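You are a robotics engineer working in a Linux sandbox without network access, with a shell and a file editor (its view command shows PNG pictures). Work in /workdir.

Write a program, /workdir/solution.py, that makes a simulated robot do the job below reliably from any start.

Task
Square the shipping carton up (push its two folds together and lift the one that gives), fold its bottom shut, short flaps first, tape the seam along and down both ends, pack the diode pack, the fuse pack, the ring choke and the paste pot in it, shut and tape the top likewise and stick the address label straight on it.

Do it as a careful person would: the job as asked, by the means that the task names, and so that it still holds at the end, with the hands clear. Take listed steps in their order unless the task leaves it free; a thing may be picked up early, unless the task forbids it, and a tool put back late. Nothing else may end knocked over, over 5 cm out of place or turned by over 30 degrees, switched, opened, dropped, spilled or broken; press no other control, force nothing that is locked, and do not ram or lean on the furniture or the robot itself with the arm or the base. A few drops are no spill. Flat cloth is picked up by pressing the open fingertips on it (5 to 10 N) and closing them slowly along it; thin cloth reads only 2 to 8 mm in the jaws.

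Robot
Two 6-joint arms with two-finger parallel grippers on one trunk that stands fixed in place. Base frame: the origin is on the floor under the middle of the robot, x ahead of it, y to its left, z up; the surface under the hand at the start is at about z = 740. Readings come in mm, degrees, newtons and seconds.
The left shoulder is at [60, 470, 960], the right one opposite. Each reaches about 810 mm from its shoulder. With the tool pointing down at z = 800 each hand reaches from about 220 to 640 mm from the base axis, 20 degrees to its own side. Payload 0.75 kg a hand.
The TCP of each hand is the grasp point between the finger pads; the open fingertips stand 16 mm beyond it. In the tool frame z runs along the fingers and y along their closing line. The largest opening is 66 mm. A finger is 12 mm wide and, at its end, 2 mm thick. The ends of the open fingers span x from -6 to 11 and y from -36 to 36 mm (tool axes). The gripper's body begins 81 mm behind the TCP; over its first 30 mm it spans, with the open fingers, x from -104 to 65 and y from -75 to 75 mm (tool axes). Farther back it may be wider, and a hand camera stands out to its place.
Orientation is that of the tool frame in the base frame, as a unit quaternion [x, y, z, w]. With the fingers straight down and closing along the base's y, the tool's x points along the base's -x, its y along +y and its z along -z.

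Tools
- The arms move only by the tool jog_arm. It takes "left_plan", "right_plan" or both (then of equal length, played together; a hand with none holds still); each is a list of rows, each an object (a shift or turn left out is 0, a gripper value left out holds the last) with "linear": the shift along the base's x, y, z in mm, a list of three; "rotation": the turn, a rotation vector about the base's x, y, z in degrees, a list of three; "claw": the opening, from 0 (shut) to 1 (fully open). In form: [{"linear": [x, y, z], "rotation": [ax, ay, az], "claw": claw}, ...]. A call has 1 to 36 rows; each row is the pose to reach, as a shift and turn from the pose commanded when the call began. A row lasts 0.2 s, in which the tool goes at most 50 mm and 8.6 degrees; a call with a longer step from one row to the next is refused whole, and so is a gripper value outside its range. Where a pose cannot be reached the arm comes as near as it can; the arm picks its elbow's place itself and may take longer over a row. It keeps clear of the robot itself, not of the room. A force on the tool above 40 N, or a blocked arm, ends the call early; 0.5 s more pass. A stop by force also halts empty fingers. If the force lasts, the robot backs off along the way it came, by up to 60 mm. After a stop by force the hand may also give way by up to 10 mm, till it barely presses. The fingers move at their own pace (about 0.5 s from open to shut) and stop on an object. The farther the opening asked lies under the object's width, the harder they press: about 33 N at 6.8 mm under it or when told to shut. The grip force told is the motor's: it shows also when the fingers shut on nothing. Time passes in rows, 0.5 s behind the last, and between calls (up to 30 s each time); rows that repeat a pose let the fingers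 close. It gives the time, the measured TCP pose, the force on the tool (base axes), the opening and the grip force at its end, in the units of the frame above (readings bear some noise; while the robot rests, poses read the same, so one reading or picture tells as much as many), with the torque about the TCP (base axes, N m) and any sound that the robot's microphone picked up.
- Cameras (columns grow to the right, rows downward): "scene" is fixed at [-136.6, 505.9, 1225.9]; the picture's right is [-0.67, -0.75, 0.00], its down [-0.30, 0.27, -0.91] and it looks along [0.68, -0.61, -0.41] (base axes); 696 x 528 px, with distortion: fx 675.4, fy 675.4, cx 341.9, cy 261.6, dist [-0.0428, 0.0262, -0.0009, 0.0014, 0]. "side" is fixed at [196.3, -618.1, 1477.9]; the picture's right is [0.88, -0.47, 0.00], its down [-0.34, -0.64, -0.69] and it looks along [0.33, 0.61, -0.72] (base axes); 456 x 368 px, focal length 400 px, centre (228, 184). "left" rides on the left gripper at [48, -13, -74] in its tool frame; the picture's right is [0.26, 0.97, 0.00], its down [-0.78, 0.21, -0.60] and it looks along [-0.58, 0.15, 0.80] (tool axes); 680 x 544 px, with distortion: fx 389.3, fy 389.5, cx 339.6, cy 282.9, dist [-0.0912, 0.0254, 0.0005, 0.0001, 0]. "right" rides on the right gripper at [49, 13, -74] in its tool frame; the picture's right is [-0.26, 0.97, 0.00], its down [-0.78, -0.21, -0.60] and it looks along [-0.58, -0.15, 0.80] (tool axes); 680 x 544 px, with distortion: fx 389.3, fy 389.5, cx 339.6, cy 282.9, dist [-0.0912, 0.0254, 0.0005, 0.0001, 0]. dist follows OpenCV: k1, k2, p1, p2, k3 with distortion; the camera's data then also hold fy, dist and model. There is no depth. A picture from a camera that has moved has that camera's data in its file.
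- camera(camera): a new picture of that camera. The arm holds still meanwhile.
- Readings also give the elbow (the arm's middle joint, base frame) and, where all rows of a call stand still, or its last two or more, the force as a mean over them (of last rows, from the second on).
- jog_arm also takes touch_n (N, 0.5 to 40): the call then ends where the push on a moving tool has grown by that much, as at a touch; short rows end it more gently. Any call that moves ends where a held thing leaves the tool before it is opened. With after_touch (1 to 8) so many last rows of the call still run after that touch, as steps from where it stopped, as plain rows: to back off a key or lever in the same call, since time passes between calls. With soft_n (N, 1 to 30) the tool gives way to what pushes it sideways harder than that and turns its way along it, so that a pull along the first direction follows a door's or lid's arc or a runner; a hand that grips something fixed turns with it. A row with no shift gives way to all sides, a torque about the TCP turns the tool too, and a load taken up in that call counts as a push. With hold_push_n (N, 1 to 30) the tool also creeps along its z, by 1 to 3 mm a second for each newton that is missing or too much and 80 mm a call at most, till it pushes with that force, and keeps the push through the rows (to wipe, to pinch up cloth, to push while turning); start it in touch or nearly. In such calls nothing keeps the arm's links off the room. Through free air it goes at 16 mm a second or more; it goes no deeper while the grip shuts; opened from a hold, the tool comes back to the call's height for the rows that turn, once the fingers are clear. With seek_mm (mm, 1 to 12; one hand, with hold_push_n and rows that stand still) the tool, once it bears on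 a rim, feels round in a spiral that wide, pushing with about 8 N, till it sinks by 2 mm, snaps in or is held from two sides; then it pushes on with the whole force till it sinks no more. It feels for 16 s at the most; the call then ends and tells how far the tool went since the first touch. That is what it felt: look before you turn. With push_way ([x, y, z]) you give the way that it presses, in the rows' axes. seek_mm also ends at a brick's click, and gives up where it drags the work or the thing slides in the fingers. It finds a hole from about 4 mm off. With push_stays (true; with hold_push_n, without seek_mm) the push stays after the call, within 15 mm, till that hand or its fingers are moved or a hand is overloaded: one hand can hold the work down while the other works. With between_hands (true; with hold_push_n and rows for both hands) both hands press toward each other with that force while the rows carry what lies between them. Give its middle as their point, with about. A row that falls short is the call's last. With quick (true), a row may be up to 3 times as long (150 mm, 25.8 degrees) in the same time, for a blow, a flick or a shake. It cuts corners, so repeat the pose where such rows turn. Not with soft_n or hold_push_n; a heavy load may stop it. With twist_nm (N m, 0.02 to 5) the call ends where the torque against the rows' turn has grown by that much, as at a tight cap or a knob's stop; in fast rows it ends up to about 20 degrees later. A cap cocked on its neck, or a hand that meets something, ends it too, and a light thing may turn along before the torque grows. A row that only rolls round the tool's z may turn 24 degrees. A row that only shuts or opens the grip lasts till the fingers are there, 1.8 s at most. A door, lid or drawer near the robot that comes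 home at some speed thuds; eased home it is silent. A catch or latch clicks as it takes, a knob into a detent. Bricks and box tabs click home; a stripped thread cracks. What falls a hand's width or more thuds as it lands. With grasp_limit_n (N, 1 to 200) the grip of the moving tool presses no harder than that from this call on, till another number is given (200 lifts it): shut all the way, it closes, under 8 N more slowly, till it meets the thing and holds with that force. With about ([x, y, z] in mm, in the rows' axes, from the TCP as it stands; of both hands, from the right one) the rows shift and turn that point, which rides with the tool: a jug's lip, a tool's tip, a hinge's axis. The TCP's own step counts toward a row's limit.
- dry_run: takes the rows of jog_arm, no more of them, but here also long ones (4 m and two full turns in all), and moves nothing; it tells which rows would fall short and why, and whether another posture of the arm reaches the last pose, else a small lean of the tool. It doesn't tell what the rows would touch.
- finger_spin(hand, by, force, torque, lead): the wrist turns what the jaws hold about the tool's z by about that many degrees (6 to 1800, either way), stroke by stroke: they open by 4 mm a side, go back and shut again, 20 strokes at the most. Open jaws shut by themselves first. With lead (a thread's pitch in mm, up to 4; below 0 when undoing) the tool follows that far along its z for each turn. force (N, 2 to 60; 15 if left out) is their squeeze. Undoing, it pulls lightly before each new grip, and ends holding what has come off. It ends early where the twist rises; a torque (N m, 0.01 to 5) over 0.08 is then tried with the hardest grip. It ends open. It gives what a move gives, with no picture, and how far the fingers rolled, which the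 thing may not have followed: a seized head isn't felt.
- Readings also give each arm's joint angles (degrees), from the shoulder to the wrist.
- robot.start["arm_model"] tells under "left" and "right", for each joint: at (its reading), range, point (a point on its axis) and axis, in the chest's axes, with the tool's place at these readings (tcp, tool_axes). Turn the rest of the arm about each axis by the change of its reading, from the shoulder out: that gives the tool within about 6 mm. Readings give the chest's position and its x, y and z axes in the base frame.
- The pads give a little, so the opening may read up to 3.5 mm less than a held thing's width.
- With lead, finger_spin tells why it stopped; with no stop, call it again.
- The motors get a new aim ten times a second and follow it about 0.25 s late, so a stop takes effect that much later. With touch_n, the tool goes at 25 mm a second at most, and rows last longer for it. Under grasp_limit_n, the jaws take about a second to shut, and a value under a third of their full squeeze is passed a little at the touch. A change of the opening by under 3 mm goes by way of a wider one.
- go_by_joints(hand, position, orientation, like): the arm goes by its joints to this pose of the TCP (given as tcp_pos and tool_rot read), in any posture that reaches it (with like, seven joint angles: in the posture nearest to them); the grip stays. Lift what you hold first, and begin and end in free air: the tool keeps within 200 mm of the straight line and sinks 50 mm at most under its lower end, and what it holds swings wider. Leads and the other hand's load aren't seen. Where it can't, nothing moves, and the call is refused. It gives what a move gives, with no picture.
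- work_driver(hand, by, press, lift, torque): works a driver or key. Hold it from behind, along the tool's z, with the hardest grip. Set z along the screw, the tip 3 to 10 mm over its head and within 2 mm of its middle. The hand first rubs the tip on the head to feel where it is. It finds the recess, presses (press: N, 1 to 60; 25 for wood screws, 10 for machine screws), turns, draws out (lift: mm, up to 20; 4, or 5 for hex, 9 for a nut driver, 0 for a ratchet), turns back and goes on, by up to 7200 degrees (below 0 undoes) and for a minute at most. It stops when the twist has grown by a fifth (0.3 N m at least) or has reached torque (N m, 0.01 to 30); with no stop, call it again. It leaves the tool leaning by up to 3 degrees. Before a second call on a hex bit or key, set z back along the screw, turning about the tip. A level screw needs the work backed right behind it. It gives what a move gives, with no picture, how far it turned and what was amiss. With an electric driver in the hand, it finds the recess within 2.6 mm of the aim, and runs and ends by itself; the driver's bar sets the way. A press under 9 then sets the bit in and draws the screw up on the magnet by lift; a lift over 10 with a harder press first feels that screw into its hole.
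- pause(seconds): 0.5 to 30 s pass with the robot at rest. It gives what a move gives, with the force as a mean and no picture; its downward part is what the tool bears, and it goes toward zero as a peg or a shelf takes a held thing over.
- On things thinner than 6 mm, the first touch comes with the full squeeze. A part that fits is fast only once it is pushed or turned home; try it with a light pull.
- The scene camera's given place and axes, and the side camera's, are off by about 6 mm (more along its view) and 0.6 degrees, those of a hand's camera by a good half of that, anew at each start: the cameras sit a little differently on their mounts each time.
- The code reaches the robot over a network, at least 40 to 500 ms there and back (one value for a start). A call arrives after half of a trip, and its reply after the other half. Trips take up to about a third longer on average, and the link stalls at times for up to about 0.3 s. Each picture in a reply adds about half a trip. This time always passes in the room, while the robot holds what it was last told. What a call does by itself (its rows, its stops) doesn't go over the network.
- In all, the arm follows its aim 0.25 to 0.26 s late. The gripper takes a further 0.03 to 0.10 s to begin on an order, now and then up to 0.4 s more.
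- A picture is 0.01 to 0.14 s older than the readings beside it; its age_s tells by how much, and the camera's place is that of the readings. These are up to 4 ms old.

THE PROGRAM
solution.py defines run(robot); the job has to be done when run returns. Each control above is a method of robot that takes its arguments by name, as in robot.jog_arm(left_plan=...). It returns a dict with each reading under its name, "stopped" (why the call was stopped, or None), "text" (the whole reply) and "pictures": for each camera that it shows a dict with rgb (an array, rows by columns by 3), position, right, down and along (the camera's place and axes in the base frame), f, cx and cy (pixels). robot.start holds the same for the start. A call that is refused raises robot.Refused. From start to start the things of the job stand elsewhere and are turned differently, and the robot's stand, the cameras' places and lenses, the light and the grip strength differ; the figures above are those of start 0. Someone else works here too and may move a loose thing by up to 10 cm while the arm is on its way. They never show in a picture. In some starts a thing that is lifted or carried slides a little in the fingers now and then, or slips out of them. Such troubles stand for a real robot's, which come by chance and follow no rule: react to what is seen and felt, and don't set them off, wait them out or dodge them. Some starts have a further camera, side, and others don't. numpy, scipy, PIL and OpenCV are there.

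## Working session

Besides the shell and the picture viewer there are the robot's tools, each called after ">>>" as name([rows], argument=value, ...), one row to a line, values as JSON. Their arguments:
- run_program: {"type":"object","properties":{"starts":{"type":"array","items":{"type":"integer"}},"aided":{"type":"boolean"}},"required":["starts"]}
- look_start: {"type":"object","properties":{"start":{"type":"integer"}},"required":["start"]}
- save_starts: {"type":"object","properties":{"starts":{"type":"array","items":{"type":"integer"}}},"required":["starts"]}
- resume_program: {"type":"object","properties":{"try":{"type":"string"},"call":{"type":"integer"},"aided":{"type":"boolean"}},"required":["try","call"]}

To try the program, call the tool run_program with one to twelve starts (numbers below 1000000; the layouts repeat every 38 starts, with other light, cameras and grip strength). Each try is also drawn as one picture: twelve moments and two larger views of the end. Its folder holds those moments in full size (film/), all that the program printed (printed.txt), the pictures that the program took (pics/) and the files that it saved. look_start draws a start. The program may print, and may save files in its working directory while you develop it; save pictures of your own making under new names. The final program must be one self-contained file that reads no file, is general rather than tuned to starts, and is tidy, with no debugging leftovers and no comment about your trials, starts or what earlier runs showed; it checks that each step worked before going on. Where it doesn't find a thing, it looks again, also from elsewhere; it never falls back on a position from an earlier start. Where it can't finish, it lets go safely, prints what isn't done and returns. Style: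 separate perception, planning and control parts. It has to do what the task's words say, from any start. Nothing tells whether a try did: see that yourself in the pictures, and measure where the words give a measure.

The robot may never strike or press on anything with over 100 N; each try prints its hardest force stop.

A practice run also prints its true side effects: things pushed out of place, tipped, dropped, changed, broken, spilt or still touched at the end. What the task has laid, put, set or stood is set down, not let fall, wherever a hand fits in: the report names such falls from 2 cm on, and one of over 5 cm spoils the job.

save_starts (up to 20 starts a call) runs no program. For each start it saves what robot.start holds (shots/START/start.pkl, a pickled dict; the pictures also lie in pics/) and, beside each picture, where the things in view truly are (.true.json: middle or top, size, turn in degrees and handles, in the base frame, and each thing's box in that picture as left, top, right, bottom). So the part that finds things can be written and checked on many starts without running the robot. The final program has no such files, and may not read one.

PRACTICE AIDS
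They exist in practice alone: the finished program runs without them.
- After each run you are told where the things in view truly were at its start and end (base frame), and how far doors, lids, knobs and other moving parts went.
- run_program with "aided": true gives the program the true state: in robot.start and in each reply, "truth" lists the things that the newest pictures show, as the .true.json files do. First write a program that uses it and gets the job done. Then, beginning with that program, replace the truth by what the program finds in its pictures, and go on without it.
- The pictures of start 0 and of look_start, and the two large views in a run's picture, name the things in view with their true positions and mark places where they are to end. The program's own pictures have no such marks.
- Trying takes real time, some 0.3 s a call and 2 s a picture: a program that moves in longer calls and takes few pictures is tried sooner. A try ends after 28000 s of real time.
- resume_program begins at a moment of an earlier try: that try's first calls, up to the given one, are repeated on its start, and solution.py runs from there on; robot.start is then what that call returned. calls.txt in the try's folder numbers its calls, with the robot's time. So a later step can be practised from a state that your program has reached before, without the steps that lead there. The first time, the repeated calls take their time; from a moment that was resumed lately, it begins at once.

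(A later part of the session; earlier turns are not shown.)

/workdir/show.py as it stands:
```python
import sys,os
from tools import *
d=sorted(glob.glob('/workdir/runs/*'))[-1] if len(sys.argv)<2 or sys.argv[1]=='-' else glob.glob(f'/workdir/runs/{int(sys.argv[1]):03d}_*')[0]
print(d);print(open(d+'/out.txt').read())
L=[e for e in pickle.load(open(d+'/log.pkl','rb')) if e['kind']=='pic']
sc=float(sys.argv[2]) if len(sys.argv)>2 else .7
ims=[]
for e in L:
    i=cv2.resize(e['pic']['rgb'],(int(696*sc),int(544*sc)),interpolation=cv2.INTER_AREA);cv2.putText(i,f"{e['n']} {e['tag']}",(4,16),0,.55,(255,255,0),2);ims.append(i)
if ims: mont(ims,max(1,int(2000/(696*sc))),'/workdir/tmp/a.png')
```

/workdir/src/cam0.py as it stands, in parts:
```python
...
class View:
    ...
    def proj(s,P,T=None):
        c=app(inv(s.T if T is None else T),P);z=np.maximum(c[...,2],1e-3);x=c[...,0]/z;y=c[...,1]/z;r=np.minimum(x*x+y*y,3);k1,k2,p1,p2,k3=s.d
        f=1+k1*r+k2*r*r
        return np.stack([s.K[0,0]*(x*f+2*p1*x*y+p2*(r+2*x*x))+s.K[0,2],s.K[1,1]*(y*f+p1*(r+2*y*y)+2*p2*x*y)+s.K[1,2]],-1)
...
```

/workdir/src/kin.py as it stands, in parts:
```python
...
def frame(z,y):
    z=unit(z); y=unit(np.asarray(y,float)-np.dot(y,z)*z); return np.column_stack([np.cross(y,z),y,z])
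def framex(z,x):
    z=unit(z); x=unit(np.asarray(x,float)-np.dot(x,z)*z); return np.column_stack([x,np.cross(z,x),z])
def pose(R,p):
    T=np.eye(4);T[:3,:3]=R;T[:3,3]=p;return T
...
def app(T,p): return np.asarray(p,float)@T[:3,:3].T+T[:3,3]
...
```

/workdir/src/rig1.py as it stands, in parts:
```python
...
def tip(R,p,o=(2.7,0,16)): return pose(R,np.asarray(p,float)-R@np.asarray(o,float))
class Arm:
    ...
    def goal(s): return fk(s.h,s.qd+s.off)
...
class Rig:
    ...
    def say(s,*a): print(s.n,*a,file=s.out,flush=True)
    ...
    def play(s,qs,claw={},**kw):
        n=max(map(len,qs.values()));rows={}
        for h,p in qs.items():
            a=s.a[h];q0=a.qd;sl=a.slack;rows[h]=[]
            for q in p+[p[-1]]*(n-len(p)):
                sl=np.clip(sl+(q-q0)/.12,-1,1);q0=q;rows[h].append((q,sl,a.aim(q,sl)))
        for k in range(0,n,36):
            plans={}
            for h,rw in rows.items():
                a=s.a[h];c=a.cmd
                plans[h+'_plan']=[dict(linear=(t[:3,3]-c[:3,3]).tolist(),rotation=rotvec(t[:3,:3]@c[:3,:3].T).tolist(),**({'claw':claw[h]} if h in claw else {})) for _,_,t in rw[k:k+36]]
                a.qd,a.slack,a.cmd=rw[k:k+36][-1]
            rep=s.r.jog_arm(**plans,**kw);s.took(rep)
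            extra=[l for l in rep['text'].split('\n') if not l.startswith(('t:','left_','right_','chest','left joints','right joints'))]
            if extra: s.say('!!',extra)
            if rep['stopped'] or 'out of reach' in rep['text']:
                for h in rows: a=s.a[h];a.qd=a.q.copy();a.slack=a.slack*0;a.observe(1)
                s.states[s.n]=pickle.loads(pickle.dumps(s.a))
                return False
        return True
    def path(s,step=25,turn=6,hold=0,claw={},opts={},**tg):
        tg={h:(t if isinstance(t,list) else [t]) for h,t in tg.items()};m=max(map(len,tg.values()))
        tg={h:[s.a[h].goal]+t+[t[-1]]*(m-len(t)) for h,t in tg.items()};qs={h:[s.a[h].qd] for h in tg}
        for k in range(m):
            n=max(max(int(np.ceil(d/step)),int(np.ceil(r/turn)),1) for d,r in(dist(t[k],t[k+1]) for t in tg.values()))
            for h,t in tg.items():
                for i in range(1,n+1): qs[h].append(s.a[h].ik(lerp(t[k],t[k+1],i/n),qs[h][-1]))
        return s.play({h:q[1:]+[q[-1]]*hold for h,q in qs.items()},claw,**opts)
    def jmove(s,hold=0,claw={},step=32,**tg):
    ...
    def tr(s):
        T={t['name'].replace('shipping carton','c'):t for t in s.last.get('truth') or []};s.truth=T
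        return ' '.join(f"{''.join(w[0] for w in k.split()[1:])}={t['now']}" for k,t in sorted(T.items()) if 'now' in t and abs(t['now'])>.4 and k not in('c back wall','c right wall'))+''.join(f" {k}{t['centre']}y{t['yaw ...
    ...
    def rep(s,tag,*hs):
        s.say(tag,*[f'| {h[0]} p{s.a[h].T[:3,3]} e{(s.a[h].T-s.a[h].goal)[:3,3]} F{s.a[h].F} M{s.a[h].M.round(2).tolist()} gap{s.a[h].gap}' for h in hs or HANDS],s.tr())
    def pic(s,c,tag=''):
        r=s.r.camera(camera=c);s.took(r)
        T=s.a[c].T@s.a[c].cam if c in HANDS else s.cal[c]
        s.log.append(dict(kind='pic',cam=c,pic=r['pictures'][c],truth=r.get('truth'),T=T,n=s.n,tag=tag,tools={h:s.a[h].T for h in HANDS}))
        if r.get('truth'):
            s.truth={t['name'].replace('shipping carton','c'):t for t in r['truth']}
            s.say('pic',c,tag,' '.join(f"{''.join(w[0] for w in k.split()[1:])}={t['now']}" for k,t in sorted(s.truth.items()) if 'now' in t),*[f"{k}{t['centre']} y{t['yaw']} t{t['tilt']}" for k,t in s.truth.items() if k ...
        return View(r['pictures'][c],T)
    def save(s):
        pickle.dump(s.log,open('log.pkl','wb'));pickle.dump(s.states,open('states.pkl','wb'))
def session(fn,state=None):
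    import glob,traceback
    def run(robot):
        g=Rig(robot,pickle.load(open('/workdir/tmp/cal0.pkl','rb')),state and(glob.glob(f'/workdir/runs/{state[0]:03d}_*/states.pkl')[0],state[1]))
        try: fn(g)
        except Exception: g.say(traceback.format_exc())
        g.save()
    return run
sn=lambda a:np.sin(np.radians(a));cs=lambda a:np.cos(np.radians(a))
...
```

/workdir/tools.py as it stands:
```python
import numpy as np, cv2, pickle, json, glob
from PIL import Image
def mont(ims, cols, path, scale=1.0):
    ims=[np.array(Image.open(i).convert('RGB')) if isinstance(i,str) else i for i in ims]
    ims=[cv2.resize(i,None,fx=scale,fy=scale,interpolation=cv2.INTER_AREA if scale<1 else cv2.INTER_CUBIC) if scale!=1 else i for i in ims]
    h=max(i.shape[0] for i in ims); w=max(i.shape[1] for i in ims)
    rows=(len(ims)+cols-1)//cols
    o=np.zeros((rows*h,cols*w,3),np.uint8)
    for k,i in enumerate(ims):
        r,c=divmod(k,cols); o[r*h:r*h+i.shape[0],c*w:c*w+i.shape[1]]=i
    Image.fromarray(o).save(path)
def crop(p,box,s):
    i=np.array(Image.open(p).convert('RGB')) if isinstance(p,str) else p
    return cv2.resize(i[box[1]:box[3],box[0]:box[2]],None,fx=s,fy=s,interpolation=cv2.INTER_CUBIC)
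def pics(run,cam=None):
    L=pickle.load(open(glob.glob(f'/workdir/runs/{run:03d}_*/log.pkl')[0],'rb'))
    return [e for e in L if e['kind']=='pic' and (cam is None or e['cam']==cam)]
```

```bash
cd /workdir; python3 show.py - 1
```

```text
/workdir/runs/012_start0
27 settle 2 [array([2.7, 0.5]), array([0.6, 0.1])]
28 tips [-104.4    1.     4.7] [237.3   4.4   6.7]
29 in25 | l p[463.8  55.3 760. ] e[11.  16.3  1. ] F[-12.9  20.7  14.4] M[0.32, -0.17, 0.08] gap39.0 | r p[ 507.6 -303.8  757. ] e[  5.6 -19.7  -1.4] F[11.6 -3.5 -6.3] M[-0.1, 0.2, 0.21] gap40.0 lw=2.0 c[474.0, -60.0, 742.0]y-83.0t0
29 tips [-104.     1.7    4.3] [237.2   1.2   3.5]
30 !! ['stops so far: 1, the hardest at 40 N', 'stopped in row 5 (left hand): the force on the tool passed its limit at 40 N (the readings are from after the stop); the commanded pose is now the measured one']
30 in48 | l p[463.5  54.9 760.1] e[0. 0. 0.] F[0.4 0.2 4.3] M[0.1, -0.21, 0.16] gap41.3 | r p[ 510.4 -303.4  756.9] e[0. 0. 0.] F[2.4 0.5 1.4] M[-0.05, -0.16, -0.05] gap40.4 lw=2.0 c[473.0, -60.0, 743.0]y-83.0t1
30 tips [-103.6    2.3    4.4] [237.2   5.4   3.3]
31 pic left  bbf=0.0 btf=0.0 bw=178.0 fbf=0.0 ftf=0.0 lbf=0.0 ltf=0.0 lw=2.0 rbf=0.1 c[473.0, -60.0, 743.0] y-83.0 t1
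32 pic right  bbf=0.0 btf=0.0 bw=178.0 fbf=0.0 ftf=0.0 lbf=0.0 ltf=0.0 lw=2.0 rbf=0.1 c[476.0, -60.0, 743.0] y-84.0 t1
33 !! ['stops so far: 1, the hardest at 40 N']
33 lift | l p[469.4  54.2 759.8] e[22.1 26.3  0.8] F[-11.9  23.8  15.7] M[0.37, 0.64, -0.48] gap39.3 | r p[ 507.9 -304.5  770.6] e[ 12.5 -42.7  -4.9] F[  1.  -14.7  -7.2] M[0.09, -0.31, 0.03] gap40.0 lw=2.0 c[478.0, -61.0, 747.0]y-85.0t3
33 tips [-103.6   -0.1    4.1] [236.5   6.   16.9]
34 !! ['stops so far: 1, the hardest at 40 N']
35 !! ['stops so far: 1, the hardest at 40 N']
36 !! ['stops so far: 1, the hardest at 40 N']
37 !! ['stops so far: 1, the hardest at 40 N']
38 !! ['stops so far: 1, the hardest at 40 N']
39 !! ['stops so far: 1, the hardest at 40 N']
39 settle 2 [array([5.3, 0.5]), array([4. , 0.3])]
40 !! ['stops so far: 1, the hardest at 40 N']
40 tips [-103.6    2.6    4.7] [237.9   1.1   9. ]
41 !! ['stops so far: 1, the hardest at 40 N']
41 in25 | l p[465.8  54.5 760.2] e[ 7.3 13.5  0.2] F[-11.2  14.9   7.5] M[-0.01, -0.15, -0.04] gap38.1 | r p[ 502.3 -305.   760.3] e[ 10.5 -20.9   0.4] F[ 6.2 -6.   0.8] M[0.02, 0.27, 0.11] gap40.0 lw=2.0 c[471.0, -61.0, 742.0]y-84.0t0
41 tips [-103.6    4.8    4.5] [237.    3.2   6.8]
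42 !! ['stops so far: 1, the hardest at 40 N']
42 in48 | l p[466.5  54.2 759.9] e[14.  24.1 -0.1] F[-16.7  25.3  12.8] M[0.13, -0.11, -0.1] gap37.5 | r p[ 507.  -304.8  760.8] e[ 20.6 -43.3   0.9] F[ -6.5 -17.2   5.6] M[0.08, 0.24, 0.19] gap40.0 lw=2.0 c[473.0, -61.0, 742.0]y-84.0t0
42 tips [-103.5    3.5    4.2] [237.3   6.3   7.2]
43 !! ['stops so far: 1, the hardest at 40 N']
43 lift | l p[466.6  54.2 759.8] e[14.1 24.1 -0.2] F[-14.9  23.8  13.4] M[0.2, -0.19, -0.05] gap37.4 | r p[ 507.2 -303.5  776.9] e[ 20.8 -41.9  -0. ] F[  8.3 -11.8  -6.7] M[0.0, -0.36, 0.07] gap40.0 lw=8.6 c[473.0, -61.0, 742.0]y-83.0t0
43 tips [-103.4    5.4    4.1] [236.1   2.5  23.2]
44 !! ['stops so far: 1, the hardest at 40 N']
45 !! ['stops so far: 1, the hardest at 40 N']
46 !! ['stops so far: 1, the hardest at 40 N']
47 !! ['stops so far: 1, the hardest at 40 N']
48 !! ['stops so far: 1, the hardest at 40 N']
49 !! ['stops so far: 1, the hardest at 40 N']
49 settle 2 [array([2.4, 0.1]), array([1.6, 0.2])]
50 !! ['stops so far: 1, the hardest at 40 N']
50 tips [-104.1    1.3    5. ] [237.    3.7   6.8]
51 !! ['stops so far: 1, the hardest at 40 N']
51 in25 | l p[459.2  52.9 760.1] e[ 7.9 12.5 -0.9] F[-10.4  15.5   7.5] M[0.07, -0.03, -0.01] gap37.6 | r p[ 503.5 -306.3  757.4] e[  8.2 -22.8   0.5] F[10.6 -5.1 -4.7] M[-0.01, 0.21, 0.22] gap40.0 lw=2.0 c[470.0, -62.0, 742.0]y-84.0t0
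51 tips [-103.5   -0.8    4.5] [237.5   5.4   3.9]
52 !! ['stops so far: 1, the hardest at 40 N']
52 in48 | l p[460.6  52.3 759.7] e[14.8 23.  -1.3] F[-19.2  27.5  15. ] M[0.26, -0.12, -0.03] gap37.2 | r p[ 506.5 -305.7  757.5] e[ 17.5 -44.6   0.6] F[ -2.2 -15.9   0.7] M[0.06, 0.17, 0.23] gap40.1 lw=2.0 c[472.0, -62.0, 743.0]y-83.0t0
52 tips [-103.2    0.4    3.9] [237.3   2.7   3.9]
53 !! ['stops so far: 1, the hardest at 40 N']
53 lift | l p[460.8  52.2 759.7] e[15.  22.9 -1.3] F[-17.1  26.3  15.4] M[0.24, -0.15, 0.03] gap37.2 | r p[ 505.8 -305.6  771.2] e[ 16.8 -44.5  -2.8] F[  5.6 -13.8  -6.4] M[0.08, -0.33, 0.05] gap40.1 lw=2.0 c[471.0, -62.0, 747.0]y-84.0t3
53 tips [-103.    -0.2    3.9] [237.2   7.1  17.4]
54 !! ['stops so far: 1, the hardest at 40 N']
```

```bash
cd /workdir
sed -i "s/if not l.startswith(('t:','left_'/if not l.startswith(('stops so far','t:','left_'/" src/rig1.py
cat >> src/rig1.py <<'E'
def cframe(g):
    g.tr();t=g.truth['c'];return pose(Rz(t['yaw']),[t['centre'][0]+2,t['centre'][1]+4,742])
E
cat > solution.py <<'E'
import sys; sys.path.insert(0,'/workdir/src')
from rig1 import *
def job(g):
    C=cframe(g);u,w,z=C[:3,:3].T
    P=lambda a,b,c:app(C,[a,b,c])
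    RL=g.L.goal[:3,:3];RR=g.R.goal[:3,:3]
    oL=(-2,0,16);oR=(8,0,16)
    def where():
        K=cframe(g);a=app(inv(K)@g.L.T,oL);b=app(inv(K)@g.R.T,oR);g.say('tips',a,b)
    for th,d in((15,25),(25,12),(40,6),(55,4)):
        g.path(left=tip(RL,P(-102+d*.3,0,3),oL),right=tip(RR,P(98+140*cs(th)-d,0,2+140*sn(th)),oR),step=8,hold=1);g.rep(f'th{th}');where()
    g.pic('scene');g.pic('side')
    g.path(right=tip(RR,P(120+140*cs(th),0,2+140*sn(th)),oR),step=8,hold=1);g.rep(f'free')
    g.path(right=g.R.goal,hold=10);g.rep('later')
    g.pic('scene')
run=session(job,(12,43))
E
```

```text
(no output)
```

>>> resume_program(try="012_start0", call=43, aided=true)

```text
start 0: the program ran to its end; ended at 76 s after 9 calls; force stops 1, the hardest at 40 N; side effects: parcel right is still touched; parcel back is still touched; parcel left is still touched; picture: runs/013_start0/film.png
truly, at the start (base frame, mm): shipping carton middle [476.0, -103.0, 742.0], turned -80.0 degrees; diode pack middle [593.0, 246.0, 759.0], turned -83.0 degrees; shipping carton inside top [437.0, -110.0, 813.0], turned -80.0 degrees; fuse pack middle [604.0, 150.0, 760.0], turned -83.0 degrees; ring choke middle [517.0, 240.0, 756.0], turned -83.0 degrees; paste pot middle [528.0, 146.0, 760.0], turned -83.0 degrees; address label middle [344.0, 214.0, 815.0], turned -93.0 degrees; label feeder middle [370.0, 213.0, 777.0], turned -93.0 degrees; shipping carton left bottom flap middle [395.0, -87.0, 748.0], turned to 0.0 degrees (shut 90.0, open 0.0); shipping carton front bottom flap middle [396.0, -117.0, 742.0], turned to 0.0 degrees (shut 90.0, open 0.0); shipping carton left wall middle [471.0, -74.0, 748.0], turned to 2.0 degrees (shut 90.0, open 0.0); shipping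 carton back bottom flap middle [419.0, -255.0, 751.0], turned to 0.0 degrees (shut 90.0, open 0.0); goods tray middle [560.0, 200.0, 746.0], turned -83.0 degrees; shipping carton left top flap middle [548.0, -61.0, 748.0], turned to 0.0 degrees (shut 90.0, open 0.0); shipping carton right bottom flap middle [428.0, -284.0, 744.0], turned to -0.0 degrees (shut 90.0, open 0.0); shipping carton back wall middle [499.0, -241.0, 751.0], turned to 178.0 degrees (shut 90.0, open 0.0)
truly, at the end (base frame, mm): shipping carton middle [470.0, -55.0, 759.0], turned -83.0 degrees; diode pack middle [593.0, 246.0, 759.0], turned -83.0 degrees; shipping carton inside top [430.0, -49.0, 830.0], turned -83.0 degrees; fuse pack middle [604.0, 150.0, 760.0], turned -83.0 degrees; ring choke middle [517.0, 240.0, 756.0], turned -83.0 degrees; paste pot middle [528.0, 146.0, 760.0], turned -83.0 degrees; address label middle [344.0, 214.0, 815.0], turned -93.0 degrees; shipping carton left wall middle [465.0, -11.0, 789.0], turned to 28.0 degrees (shut 90.0, open 0.0); shipping carton right wall middle [489.0, -210.0, 816.0], turned to 28.0 degrees (shut 90.0, open 0.0); shipping carton left top flap middle [541.0, -2.0, 788.0], turned to 0.0 degrees (shut 90.0, open 0.0); shipping carton left bottom flap middle [388.0, -20.0, 789.0], turned to 0.0 degrees (shut 90.0, open 0.0); shipping carton back wall middle [484.0, -166.0, 846.0], turned to 152.0 degrees (shut 90.0, open 0.0); shipping carton right top flap middle [566.0, -200.0, 815.0], turned to -0.0 degrees (shut 90.0, open 0.0); shipping carton right bottom flap middle [412.0, -219.0, 816.0], turned to 0.1 degrees (shut 90.0, open 0.0); shipping carton back top flap middle [564.0, -156.0, 846.0], turned to 0.0 degrees (shut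 90.0, open 0.0); shipping carton front bottom flap middle [389.0, -65.0, 759.0], turned to 0.0 degrees (shut 90.0, open 0.0)
truly, parts that move: shipping carton left bottom flap turns from 90 (shut) to 0 (open) degrees: 0 at the start, 0 to 0 on the way, 0 at the end; shipping carton front bottom flap turns from 90 (shut) to 0 (open) degrees: 0 at the start, 0 to 0 on the way, 0 at the end; shipping carton left wall turns from 90 (shut) to 0 (open) degrees: 2 at the start, 2 to 42.3 on the way, 28 at the end; shipping carton back bottom flap turns from 90 (shut) to 0 (open) degrees: 0 at the start, 0 to 0 on the way, 0 at the end; shipping carton left top flap turns from 90 (shut) to 0 (open) degrees: 0 at the start, 0 to 0 on the way, 0 at the end; shipping carton right bottom flap turns from 90 (shut) to 0 (open) degrees: -0 at the start, -0 to 0.1 on the way, 0.1 at the end; shipping carton back wall turns from 90 (shut) to 0 (open) degrees: 178 at the start, 137.7 to 178 on the way, 152 at the end; shipping carton back top flap turns from 90 (shut) to 0 (open) degrees: 0 at the start, 0 to 0 on the way, 0 at the end
```

```bash
cd /workdir; python3 show.py - .8
```

```text
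/workdir/runs/013_start0
44 th15 | l p[467.5  57.5 760.2] e[ 6.2 10.5  1.4] F[ 7.6 -2.2  1.4] M[0.36, 0.04, -0.21] gap37.9 | r p[ 511.3 -298.4  792.5] e[ 10.2 -24.1  -0.3] F[ 1.7 -6.5 -6.4] M[0.06, -0.29, -0.06] gap40.1 lw=9.8 c[473.0, -58.0, 746.0]y-83.0t2
44 tips [-103.4    6.2    4.4] [234.4   6.4  37.8]
45 th25 | l p[466.8  57.9 760.1] e[5.9 6.9 1.3] F[12.2 -6.1 -0.7] M[0.26, -0.01, -0.24] gap38.6 | r p[ 510.3 -295.2  815.6] e[  8.6 -16.2  -0.1] F[ 1.5 -4.7 -6.8] M[0.08, -0.28, -0.06] gap40.1 lw=7.6 c[471.0, -58.0, 755.0]y-83.0t7
45 tips [-103.4    7.6    4.3] [231.2   7.6  61. ]
46 th40 | l p[465.6  59.6 760.4] e[4.9 6.9 1.6] F[10.1 -5.4 -0.4] M[0.26, 0.0, -0.22] gap38.5 | r p[ 513.1 -285.8  847.8] e[ 13.  -20.4   1.3] F[ 1.  -6.7 -4.9] M[0.11, -0.26, -0.02] gap40.1 lw=7.6 c[470.0, -55.0, 764.0]y-83.0t12
46 tips [-102.2    7.2    4.6] [225.4  12.3  93.1]
47 th55 | l p[466.   61.8 760.1] e[5.4 8.5 1.3] F[ 9.8 -2.7 -0.5] M[0.24, -0.01, -0.24] gap38.5 | r p[ 514.  -270.3  875.3] e[ 17.  -29.7   4.1] F[ 2.7 -6.5 -2.3] M[0.12, -0.12, 0.07] gap40.1 lw=21.0 c[471.0, -53.0, 764.0]y-83.0t12
47 tips [-102.5    6.7    4.3] [212.1  14.  120.6]
48 pic scene  bbf=0.0 btf=0.0 bw=149.3 fbf=0.0 lbf=0.0 ltf=0.0 lw=30.7 rbf=0.1 rw=30.7 c[470.0, -54.0, 758.0] y-83.0 t8
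49 pic side  bbf=0.0 btf=0.0 bw=137.7 fbf=0.0 lbf=0.0 ltf=0.0 lw=42.3 rbf=0.1 rw=42.3 c[470.0, -55.0, 751.0] y-84.0 t4
50 free | l p[465.9  61.5 760.3] e[5.4 8.2 1.5] F[ 8.9 -3.7 -1.6] M[0.23, 0.12, -0.15] gap38.7 | r p[ 502.7 -268.7  871.5] e[ 2.6 -2.3  0.3] F[12.1  3.4 -4.2] M[-0.08, -0.16, -0.03] gap40.1 lw=28.0 c[470.0, -55.0, 758.0]y-83.0t9
51 later | l p[465.1  61.1 760.2] e[4.5 7.8 1.4] F[ 8.  -2.8 -2.2] M[0.18, 0.04, -0.15] gap38.5 | r p[ 502.4 -268.9  871.9] e[ 2.2 -2.4  0.7] F[10.7  3.3 -3.1] M[-0.09, -0.14, -0.02] gap40.1 lw=28.0 c[470.0, -55.0, 759.0]y-83.0t9
52 pic scene  bbf=0.0 btf=0.0 bw=152.0 fbf=0.0 lbf=0.0 ltf=0.0 lw=28.0 rbf=0.1 rw=28.0 c[470.0, -55.0, 759.0] y-83.0 t9
```

```bash
cd /workdir; cat > solution.py <<'E'
import sys; sys.path.insert(0,'/workdir/src')
from rig1 import *
def job(g):
    C=cframe(g);u,w,z=C[:3,:3].T
    P=lambda a,b,c:app(C,[a,b,c])
    RL=g.L.goal[:3,:3];RR=g.R.goal[:3,:3]
    oL=(-2,0,16);oR=(8,0,16)
    def where():
        K=cframe(g);a=app(inv(K)@g.L.T,oL);b=app(inv(K)@g.R.T,oR);g.say('tips',a,b)
    for th,d in((15,44),(25,42),(35,38),(45,30),(55,20),(60,15)):
        g.path(left=tip(RL,P(-102+d*.3,0,3),oL),right=tip(RR,P(98+140*cs(th)-d,-d*.2,2+140*sn(th)),oR),step=8,hold=1);g.rep(f'th{th}','right');where()
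    g.pic('scene');g.pic('side');g.rep('')
    g.path(right=tip(RR,P(200+140*cs(th),0,2+140*sn(th)),oR),step=12,hold=1);g.rep(f'free','right')
    g.path(right=g.R.goal,hold=10);g.rep('later','right')
    g.path(left=tip(RL,P(-130,0,150),oL),hold=20);g.rep('later','right')
    g.pic('scene');g.pic('side');g.pic('left');g.pic('right')
run=session(job,(12,43))
E
```

```text
(no output)
```

>>> resume_program(try="012_start0", call=43, aided=true)

```text
start 0: the program ran to its end; ended at 86 s after 15 calls; force stops 0; side effects: none; picture: runs/014_start0/film.png
truly, at the start (base frame, mm): shipping carton middle [476.0, -103.0, 742.0], turned -80.0 degrees; diode pack middle [593.0, 246.0, 759.0], turned -83.0 degrees; shipping carton inside top [437.0, -110.0, 813.0], turned -80.0 degrees; fuse pack middle [604.0, 150.0, 760.0], turned -83.0 degrees; ring choke middle [517.0, 240.0, 756.0], turned -83.0 degrees; paste pot middle [528.0, 146.0, 760.0], turned -83.0 degrees; address label middle [344.0, 214.0, 815.0], turned -93.0 degrees; label feeder middle [370.0, 213.0, 777.0], turned -93.0 degrees; shipping carton left bottom flap middle [395.0, -87.0, 748.0], turned to 0.0 degrees (shut 90.0, open 0.0); shipping carton front bottom flap middle [396.0, -117.0, 742.0], turned to 0.0 degrees (shut 90.0, open 0.0); shipping carton left wall middle [471.0, -74.0, 748.0], turned to 2.0 degrees (shut 90.0, open 0.0); shipping carton back bottom flap middle [419.0, -255.0, 751.0], turned to 0.0 degrees (shut 90.0, open 0.0); goods tray middle [560.0, 200.0, 746.0], turned -83.0 degrees; shipping carton left top flap middle [548.0, -61.0, 748.0], turned to 0.0 degrees (shut 90.0, open 0.0); shipping carton right bottom flap middle [428.0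, -284.0, 744.0], turned to -0.0 degrees (shut 90.0, open 0.0); shipping carton back wall middle [499.0, -241.0, 751.0], turned to 178.0 degrees (shut 90.0, open 0.0)
truly, at the end (base frame, mm): shipping carton middle [472.0, -61.0, 742.0], turned -83.0 degrees; diode pack middle [593.0, 246.0, 759.0], turned -83.0 degrees; shipping carton inside top [433.0, -66.0, 813.0], turned -83.0 degrees; fuse pack middle [604.0, 150.0, 760.0], turned -83.0 degrees; ring choke middle [517.0, 240.0, 756.0], turned -83.0 degrees; paste pot middle [528.0, 146.0, 760.0], turned -83.0 degrees; address label middle [344.0, 214.0, 815.0], turned -93.0 degrees; red tape gun middle [466.0, -466.0, 769.0], turned 15.0 degrees; shipping carton left wall middle [468.0, -26.0, 770.0], turned to 20.8 degrees (shut 90.0, open 0.0); shipping carton right wall middle [493.0, -226.0, 767.0], turned to 20.8 degrees (shut 90.0, open 0.0); shipping carton back wall middle [489.0, -191.0, 795.0], turned to 159.2 degrees (shut 90.0, open 0.0); shipping carton right bottom flap middle [416.0, -236.0, 767.0], turned to 0.1 degrees (shut 90.0, open 0.0); shipping carton left bottom flap middle [391.0, -36.0, 770.0], turned to 0.0 degrees (shut 90.0, open 0.0); shipping carton left top flap middle [544.0, -16.0, 770.0], turned to 0.0 degrees (shut 90.0, open 0.0); shipping carton right top flap middle [570.0, -216.0, 767.0], turned to -0.0 degrees (shut 90.0, open 0.0); shipping carton back bottom flap middle [408.0, -201.0, 795.0], turned to 0.0 degrees (shut 90.0, open 0.0)
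truly, parts that move: shipping carton left bottom flap turns from 90 (shut) to 0 (open) degrees: 0 at the start, 0 to 0 on the way, 0 at the end; shipping carton front bottom flap turns from 90 (shut) to 0 (open) degrees: 0 at the start, 0 to 0.1 on the way, 0.1 at the end; shipping carton left wall turns from 90 (shut) to 0 (open) degrees: 2 at the start, 2 to 62.9 on the way, 20.8 at the end; shipping carton back bottom flap turns from 90 (shut) to 0 (open) degrees: 0 at the start, 0 to 0 on the way, 0 at the end; shipping carton left top flap turns from 90 (shut) to 0 (open) degrees: 0 at the start, 0 to 0 on the way, 0 at the end; shipping carton right bottom flap turns from 90 (shut) to 0 (open) degrees: -0 at the start, -0 to 0.1 on the way, 0.1 at the end; shipping carton back wall turns from 90 (shut) to 0 (open) degrees: 178 at the start, 117.1 to 178 on the way, 159.2 at the end; shipping carton front top flap turns from 90 (shut) to 0 (open) degrees: 0 at the start, 0 to 0 on the way, 0 at the end
```

```bash
cd /workdir; python3 show.py - .8
```

```text
/workdir/runs/014_start0
44 th15 | r p[ 508.3 -297.2  791.5] e[ 18.2 -40.6  -1.2] F[  1.9 -12.7  -5.5] M[0.06, -0.31, 0.02] gap40.1 lw=14.9 c[473.0, -58.0, 742.0]y-84.0t0
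44 tips [-103.5    6.8    4. ] [232.8   7.9  36.8]
45 th25 | r p[ 509.5 -287.6  817.8] e[ 19.7 -37.4   2.1] F[  1.1 -11.6  -3. ] M[0.07, -0.24, 0.05] gap40.1 lw=26.5 c[474.0, -58.0, 742.0]y-83.0t0
45 tips [-103.6    7.7    4. ] [223.4   5.3  63. ]
46 th35 | r p[ 509.2 -272.5  842.9] e[ 19.7 -30.5   6.1] F[  0.7 -10.4  -1.2] M[0.12, -0.22, 0.0] gap40.1 lw=38.6 c[475.0, -59.0, 743.0]y-83.0t0
46 tips [-104.7    6.7    4.2] [207.2   6.   88.2]
47 th45 | r p[ 505.9 -254.9  862.6] e[ 15.8 -20.8   7. ] F[ 2.2 -6.6 -1.5] M[0.16, -0.2, -0.03] gap39.9 lw=49.6 c[474.0, -59.0, 743.0]y-83.0t1
47 tips [-104.6    7.4    4.3] [189.4   5.7 107.9]
48 th55 | r p[ 502.5 -236.8  875.7] e[ 11.4 -11.5   4.5] F[ 5.3 -2.8 -3.5] M[0.04, 0.08, 0.08] gap39.9 lw=59.0 c[474.0, -60.0, 743.0]y-83.0t1
48 tips [-105.7    7.1    4.3] [170.    4.4 121.1]
49 th60 | r p[ 500.3 -229.4  880. ] e[ 8.8 -9.5  2.2] F[ 1.9 -2.9 -4.2] M[0.14, -0.21, -0.03] gap39.9 lw=62.7 c[473.0, -60.0, 743.0]y-83.0t1
49 tips [-105.6    7.8    4.4] [162.4   4.  125.5]
50 pic scene  bbf=0.0 btf=0.0 bw=117.2 ftf=0.0 lbf=0.0 ltf=0.0 lw=62.8 rbf=0.1 rtf=-0.0 rw=62.8 c[473.0, -60.0, 743.0] y-83.0 t1
51 pic side  bbf=0.0 btf=0.0 bw=117.1 fbf=0.0 ftf=0.0 lbf=0.0 ltf=0.0 lw=62.9 rbf=0.1 rtf=-0.0 rw=62.9 c[473.0, -60.0, 743.0] y-83.0 t1
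51  | l p[468.7  58.  760.2] e[7.7 8.  1.4] F[14.1 -7.9 -3.8] M[0.21, -0.02, -0.25] gap38.6 | r p[ 500.3 -229.4  880. ] e[ 8.8 -9.5  2.2] F[ 1.9 -2.9 -4.2] M[0.14, -0.21, -0.03] gap39.9 lw=62.7 c[473.0, -60.0, 743.0]y-83.0t1
52 free | r p[ 510.5 -337.4  878.4] e[ 1.9 -1.7  0.6] F[11.8  2.3 -3.5] M[0.0, -0.27, -0.11] gap40.0 lw=20.8 c[473.0, -61.0, 742.0]y-83.0t0
53 later | r p[ 510.2 -337.5  878.7] e[ 1.5 -1.8  0.9] F[ 9.7  1.2 -3.6] M[-0.02, -0.23, -0.09] gap40.0 lw=20.8 c[472.0, -61.0, 742.0]y-83.0t0
54 later | r p[ 509.7 -337.7  879.4] e[ 1.1 -2.   1.6] F[ 7.3  1.8 -3.9] M[0.01, -0.19, -0.01] gap40.0 lw=20.8 c[472.0, -61.0, 742.0]y-83.0t0
55 pic scene  bbf=0.0 btf=0.0 bw=159.2 lbf=0.0 ltf=0.0 lw=20.8 rbf=0.1 rw=20.8 c[472.0, -61.0, 742.0] y-83.0 t0 red tape gun[466.0, -466.0, 769.0] y15.0 t0
56 pic side  bbf=0.0 btf=0.0 bw=159.2 lbf=0.0 ltf=0.0 lw=20.8 rbf=0.1 rw=20.8 c[472.0, -61.0, 742.0] y-83.0 t0 red tape gun[466.0, -466.0, 769.0] y15.0 t0
57 pic left  bbf=0.0 bw=159.2 lbf=0.0 ltf=0.0 lw=20.8 rbf=0.1 rtf=-0.0 rw=20.8 c[472.0, -61.0, 742.0] y-83.0 t0 red tape gun[466.0, -466.0, 769.0] y15.0 t0
58 pic right  bbf=0.0 bw=159.2 lbf=0.0 ltf=0.0 lw=20.8 rbf=0.1 rtf=-0.0 rw=20.8 c[472.0, -61.0, 742.0] y-83.0 t0 red tape gun[466.0, -466.0, 769.0] y15.0 t0
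```

View /workdir/tmp/a.png

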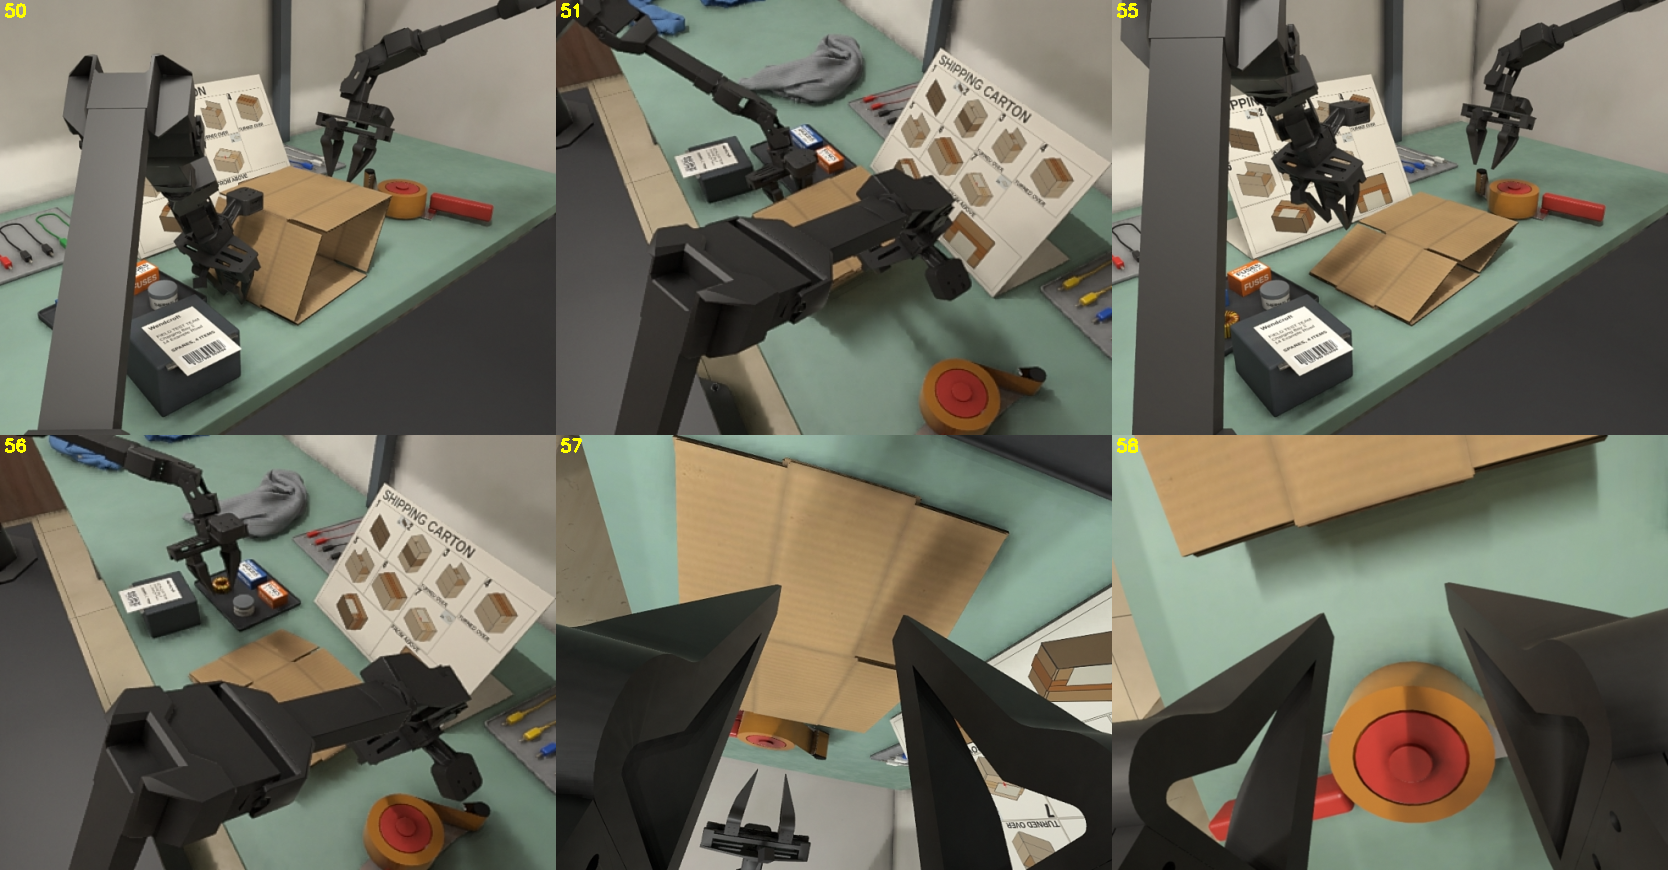

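```bash
cd /workdir
cat > solution.py <<'E'
import sys; sys.path.insert(0,'/workdir/src')
from rig1 import *
def job(g):
    g.jmove(right=np.array([0,0,60,0,90,0.]),left=np.array([0,0,60,0,90,0.]))
    g.pic('scene','bg')
    for roll in range(-90,91,15):
        R=Rz(roll)@frame([0,0,-1],[0,1,0])
        g.jmove(left=pose(R,[300,130,900]),hold=1);g.pic('scene',str(roll))
    for d in([.68,-.61,-.41],[.7,-.3,-.7],[.2,-.7,-.7],[.0,-1,0]):
        for x in([0,0,1],[0,0,-1]):
            try: g.jmove(left=pose(framex(d,x),[400,30,950]),hold=1);g.pic('scene',str(d))
            except RuntimeError: pass
run=session(job)
E
```

```text
(no output)
```

>>> run_program(starts=[0])

```text
start 0: the program ran to its end; ended at 79 s after 44 calls; force stops 0; side effects: none; picture: runs/015_start0/film.png
truly, at the start (base frame, mm): shipping carton middle [476.0, -103.0, 742.0], turned -80.0 degrees; diode pack middle [593.0, 246.0, 759.0], turned -83.0 degrees; shipping carton inside top [437.0, -110.0, 813.0], turned -80.0 degrees; fuse pack middle [604.0, 150.0, 760.0], turned -83.0 degrees; ring choke middle [517.0, 240.0, 756.0], turned -83.0 degrees; paste pot middle [528.0, 146.0, 760.0], turned -83.0 degrees; address label middle [344.0, 214.0, 815.0], turned -93.0 degrees; label feeder middle [370.0, 213.0, 777.0], turned -93.0 degrees; shipping carton left bottom flap middle [395.0, -87.0, 748.0], turned to 0.0 degrees (shut 90.0, open 0.0); shipping carton front bottom flap middle [396.0, -117.0, 742.0], turned to 0.0 degrees (shut 90.0, open 0.0); shipping carton left wall middle [471.0, -74.0, 748.0], turned to 2.0 degrees (shut 90.0, open 0.0); shipping carton back bottom flap middle [419.0, -255.0, 751.0], turned to 0.0 degrees (shut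 90.0, open 0.0); goods tray middle [560.0, 200.0, 746.0], turned -83.0 degrees; shipping carton left top flap middle [548.0, -61.0, 748.0], turned to 0.0 degrees (shut 90.0, open 0.0); shipping carton right bottom flap middle [428.0, -284.0, 744.0], turned to -0.0 degrees (shut 90.0, open 0.0); shipping carton back wall middle [499.0, -241.0, 751.0], turned to 178.0 degrees (shut 90.0, open 0.0)
truly, at the end (base frame, mm): shipping carton middle [476.0, -103.0, 742.0], turned -80.0 degrees; diode pack middle [593.0, 246.0, 759.0], turned -83.0 degrees; shipping carton inside top [437.0, -110.0, 813.0], turned -80.0 degrees; fuse pack middle [604.0, 150.0, 760.0], turned -83.0 degrees; ring choke middle [517.0, 240.0, 756.0], turned -83.0 degrees; paste pot middle [528.0, 146.0, 760.0], turned -83.0 degrees; address label middle [344.0, 214.0, 815.0], turned -93.0 degrees; shipping carton left bottom flap middle [395.0, -87.0, 748.0], turned to 0.0 degrees (shut 90.0, open 0.0); shipping carton left wall middle [471.0, -74.0, 748.0], turned to 2.0 degrees (shut 90.0, open 0.0); shipping carton front bottom flap middle [396.0, -117.0, 742.0], turned to 0.0 degrees (shut 90.0, open 0.0); label feeder middle [370.0, 213.0, 777.0], turned -93.0 degrees; shipping carton left top flap middle [548.0, -61.0, 748.0], turned to 0.0 degrees (shut 90.0, open 0.0); shipping carton front top flap middle [556.0, -90.0, 742.0], turned to 0.0 degrees (shut 90.0, open 0.0); goods tray middle [560.0, 200.0, 746.0], turned -83.0 degrees; shipping carton back bottom flap middle [419.0, -255.0, 751.0], turned to 0.0 degrees (shut 90.0, open 0.0); shipping carton back wall middle [499.0, -241.0, 751.0], turned to 178.0 degrees (shut 90.0, open 0.0)
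truly, parts that move: shipping carton left bottom flap turns from 90 (shut) to 0 (open) degrees: 0 at the start, 0 to 0 on the way, 0 at the end; shipping carton front bottom flap turns from 90 (shut) to 0 (open) degrees: 0 at the start, 0 to 0 on the way, 0 at the end; shipping carton left wall turns from 90 (shut) to 0 (open) degrees: 2 at the start, 2 to 2 on the way, 2 at the end; shipping carton back bottom flap turns from 90 (shut) to 0 (open) degrees: 0 at the start, 0 to 0 on the way, 0 at the end; shipping carton left top flap turns from 90 (shut) to 0 (open) degrees: 0 at the start, 0 to 0 on the way, 0 at the end; shipping carton right bottom flap turns from 90 (shut) to 0 (open) degrees: -0 at the start, -0 to -0 on the way, -0 at the end; shipping carton back wall turns from 90 (shut) to 0 (open) degrees: 178 at the start, 178 to 178 on the way, 178 at the end; shipping carton front top flap turns from 90 (shut) to 0 (open) degrees: 0 at the start, 0 to 0 on the way, 0 at the end
```

```bash
cd /workdir; python3 show.py - .47
```

```text
/workdir/runs/015_start0
29 !! ['left hand out of reach, approached as far as the arm can: row 10 (row 10: joint 6 at its end (1 is at the shoulder); short by 6.0 mm and 4.0 degrees)']
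```

View /workdir/tmp/a.png

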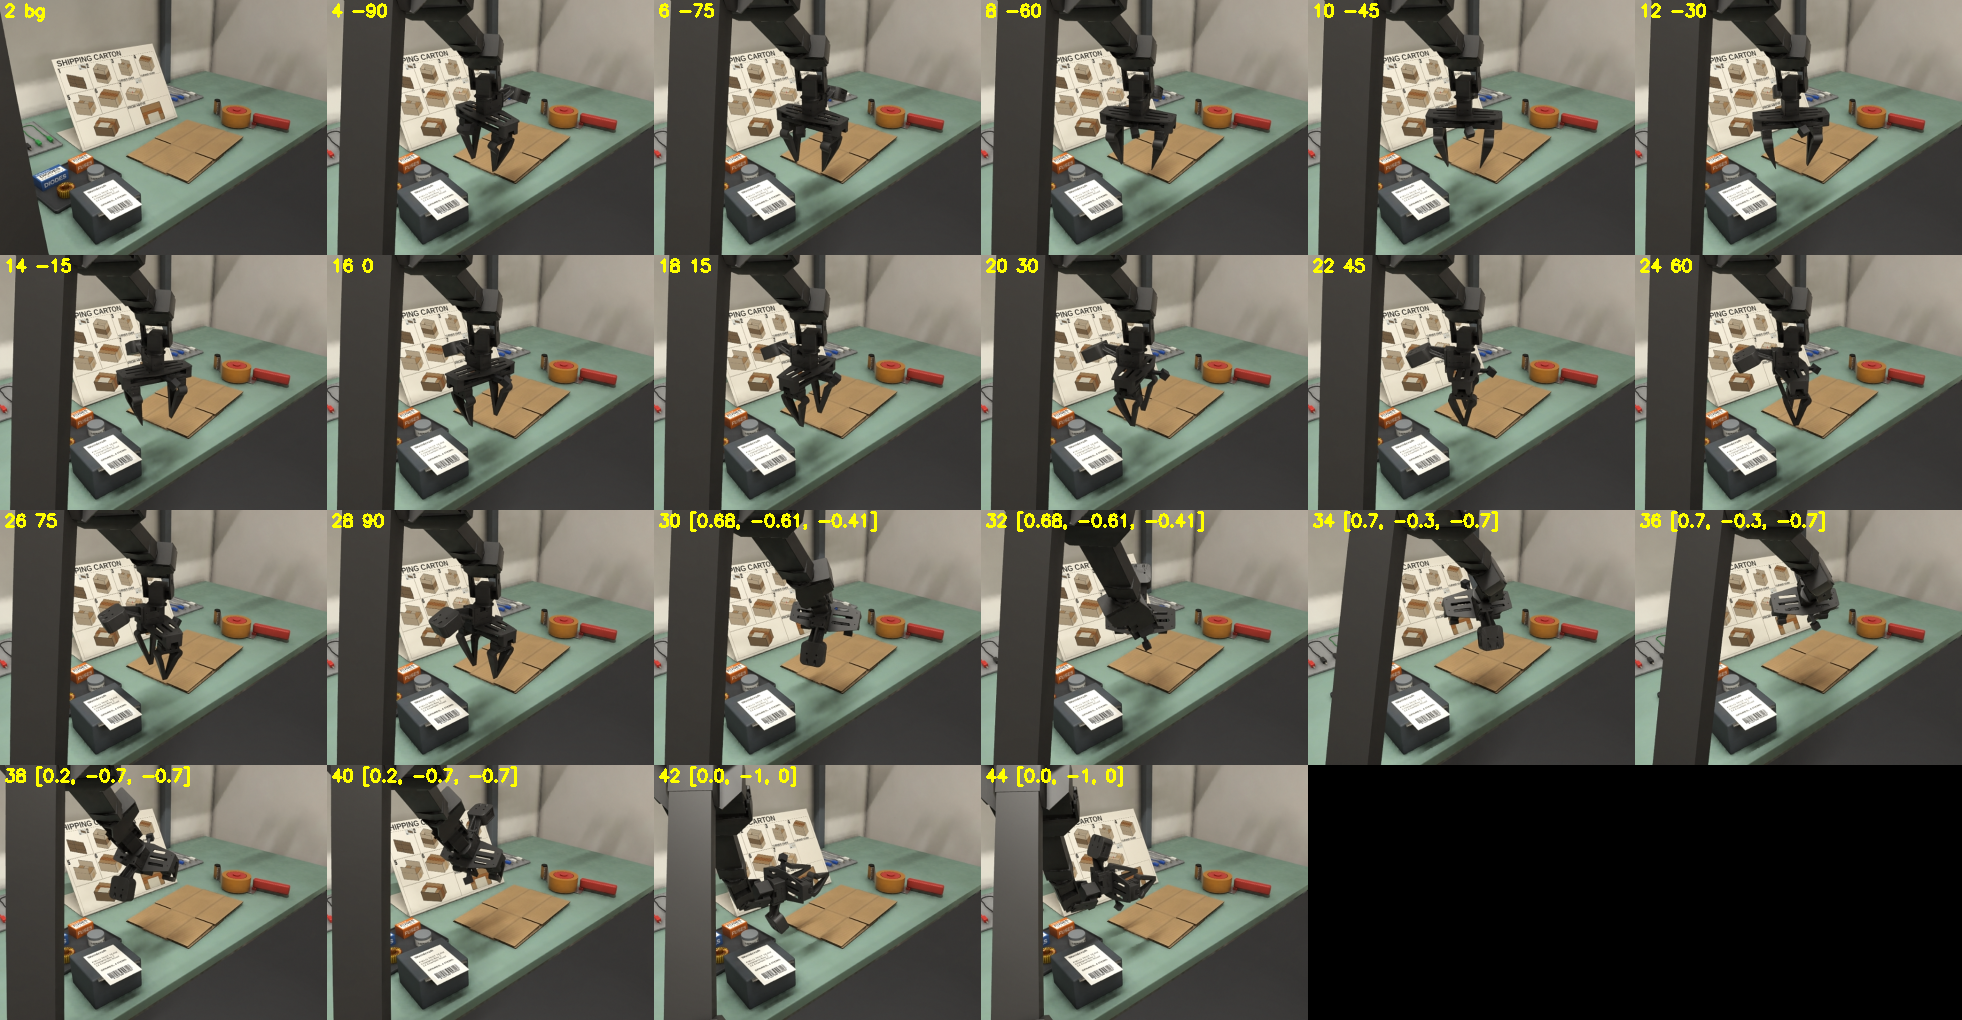

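```bash
cd /workdir; cat > hull.py <<'E'
import sys; sys.path.insert(0,'src')
from cam0 import *
from tools import *
L=pics(15)[1:]
xs=np.arange(-130,100,2.);ys=np.arange(-100,100,2.);zs=np.arange(-230,30,2.)
G=np.stack(np.meshgrid(xs,ys,zs,indexing='ij'),-1).astype(np.float32);cnt=np.zeros(G.shape[:3],int)
for e in L:
    v=View(e['pic'],e['T']);uv=np.round(v.proj(app(e['tools']['left'],G))).astype(int)
    im=e['pic']['rgb'].astype(int);m=(im.max(2)<125)&(im.max(2)-im.min(2)<16)
    m=cv2.morphologyEx(m.astype(np.uint8),cv2.MORPH_CLOSE,np.ones((3,3)));m=cv2.dilate(m,np.ones((3,3)))
    cnt+=m[np.clip(uv[...,1],0,527),np.clip(uv[...,0],0,695)]==0
O=cnt<=1;np.save('tmp/hull.npy',G[O])
def pan(M,a,b):
    im=np.where(M[...,None],np.array([60,60,60]),255).astype(np.uint8);im=cv2.resize(np.ascontiguousarray(im.transpose(1,0,2)),None,fx=5,fy=5,interpolation=0)
    for t in range(-220,100,20):
        if a[0]<=t<=a[-1]: x=int((t-a[0])*2.5+2);cv2.line(im,(x,0),(x,2000),(255,120,120),1);cv2.putText(im,str(t),(x,12),0,.4,(0,0,255))
        if b[0]<=t<=b[-1]: y=int((t-b[0])*2.5+2);cv2.line(im,(0,y),(2000,y),(255,120,120),1);cv2.putText(im,str(t),(0,y),0,.4,(0,0,255))
    return im
mont([pan(O.any(1),xs,zs),pan(O.any(0),ys,zs),pan(O[:,:,zs>-150].any(2),xs,ys)],3,'tmp/a.png')
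E
python3 hull.py
```

```text
(no output)
```

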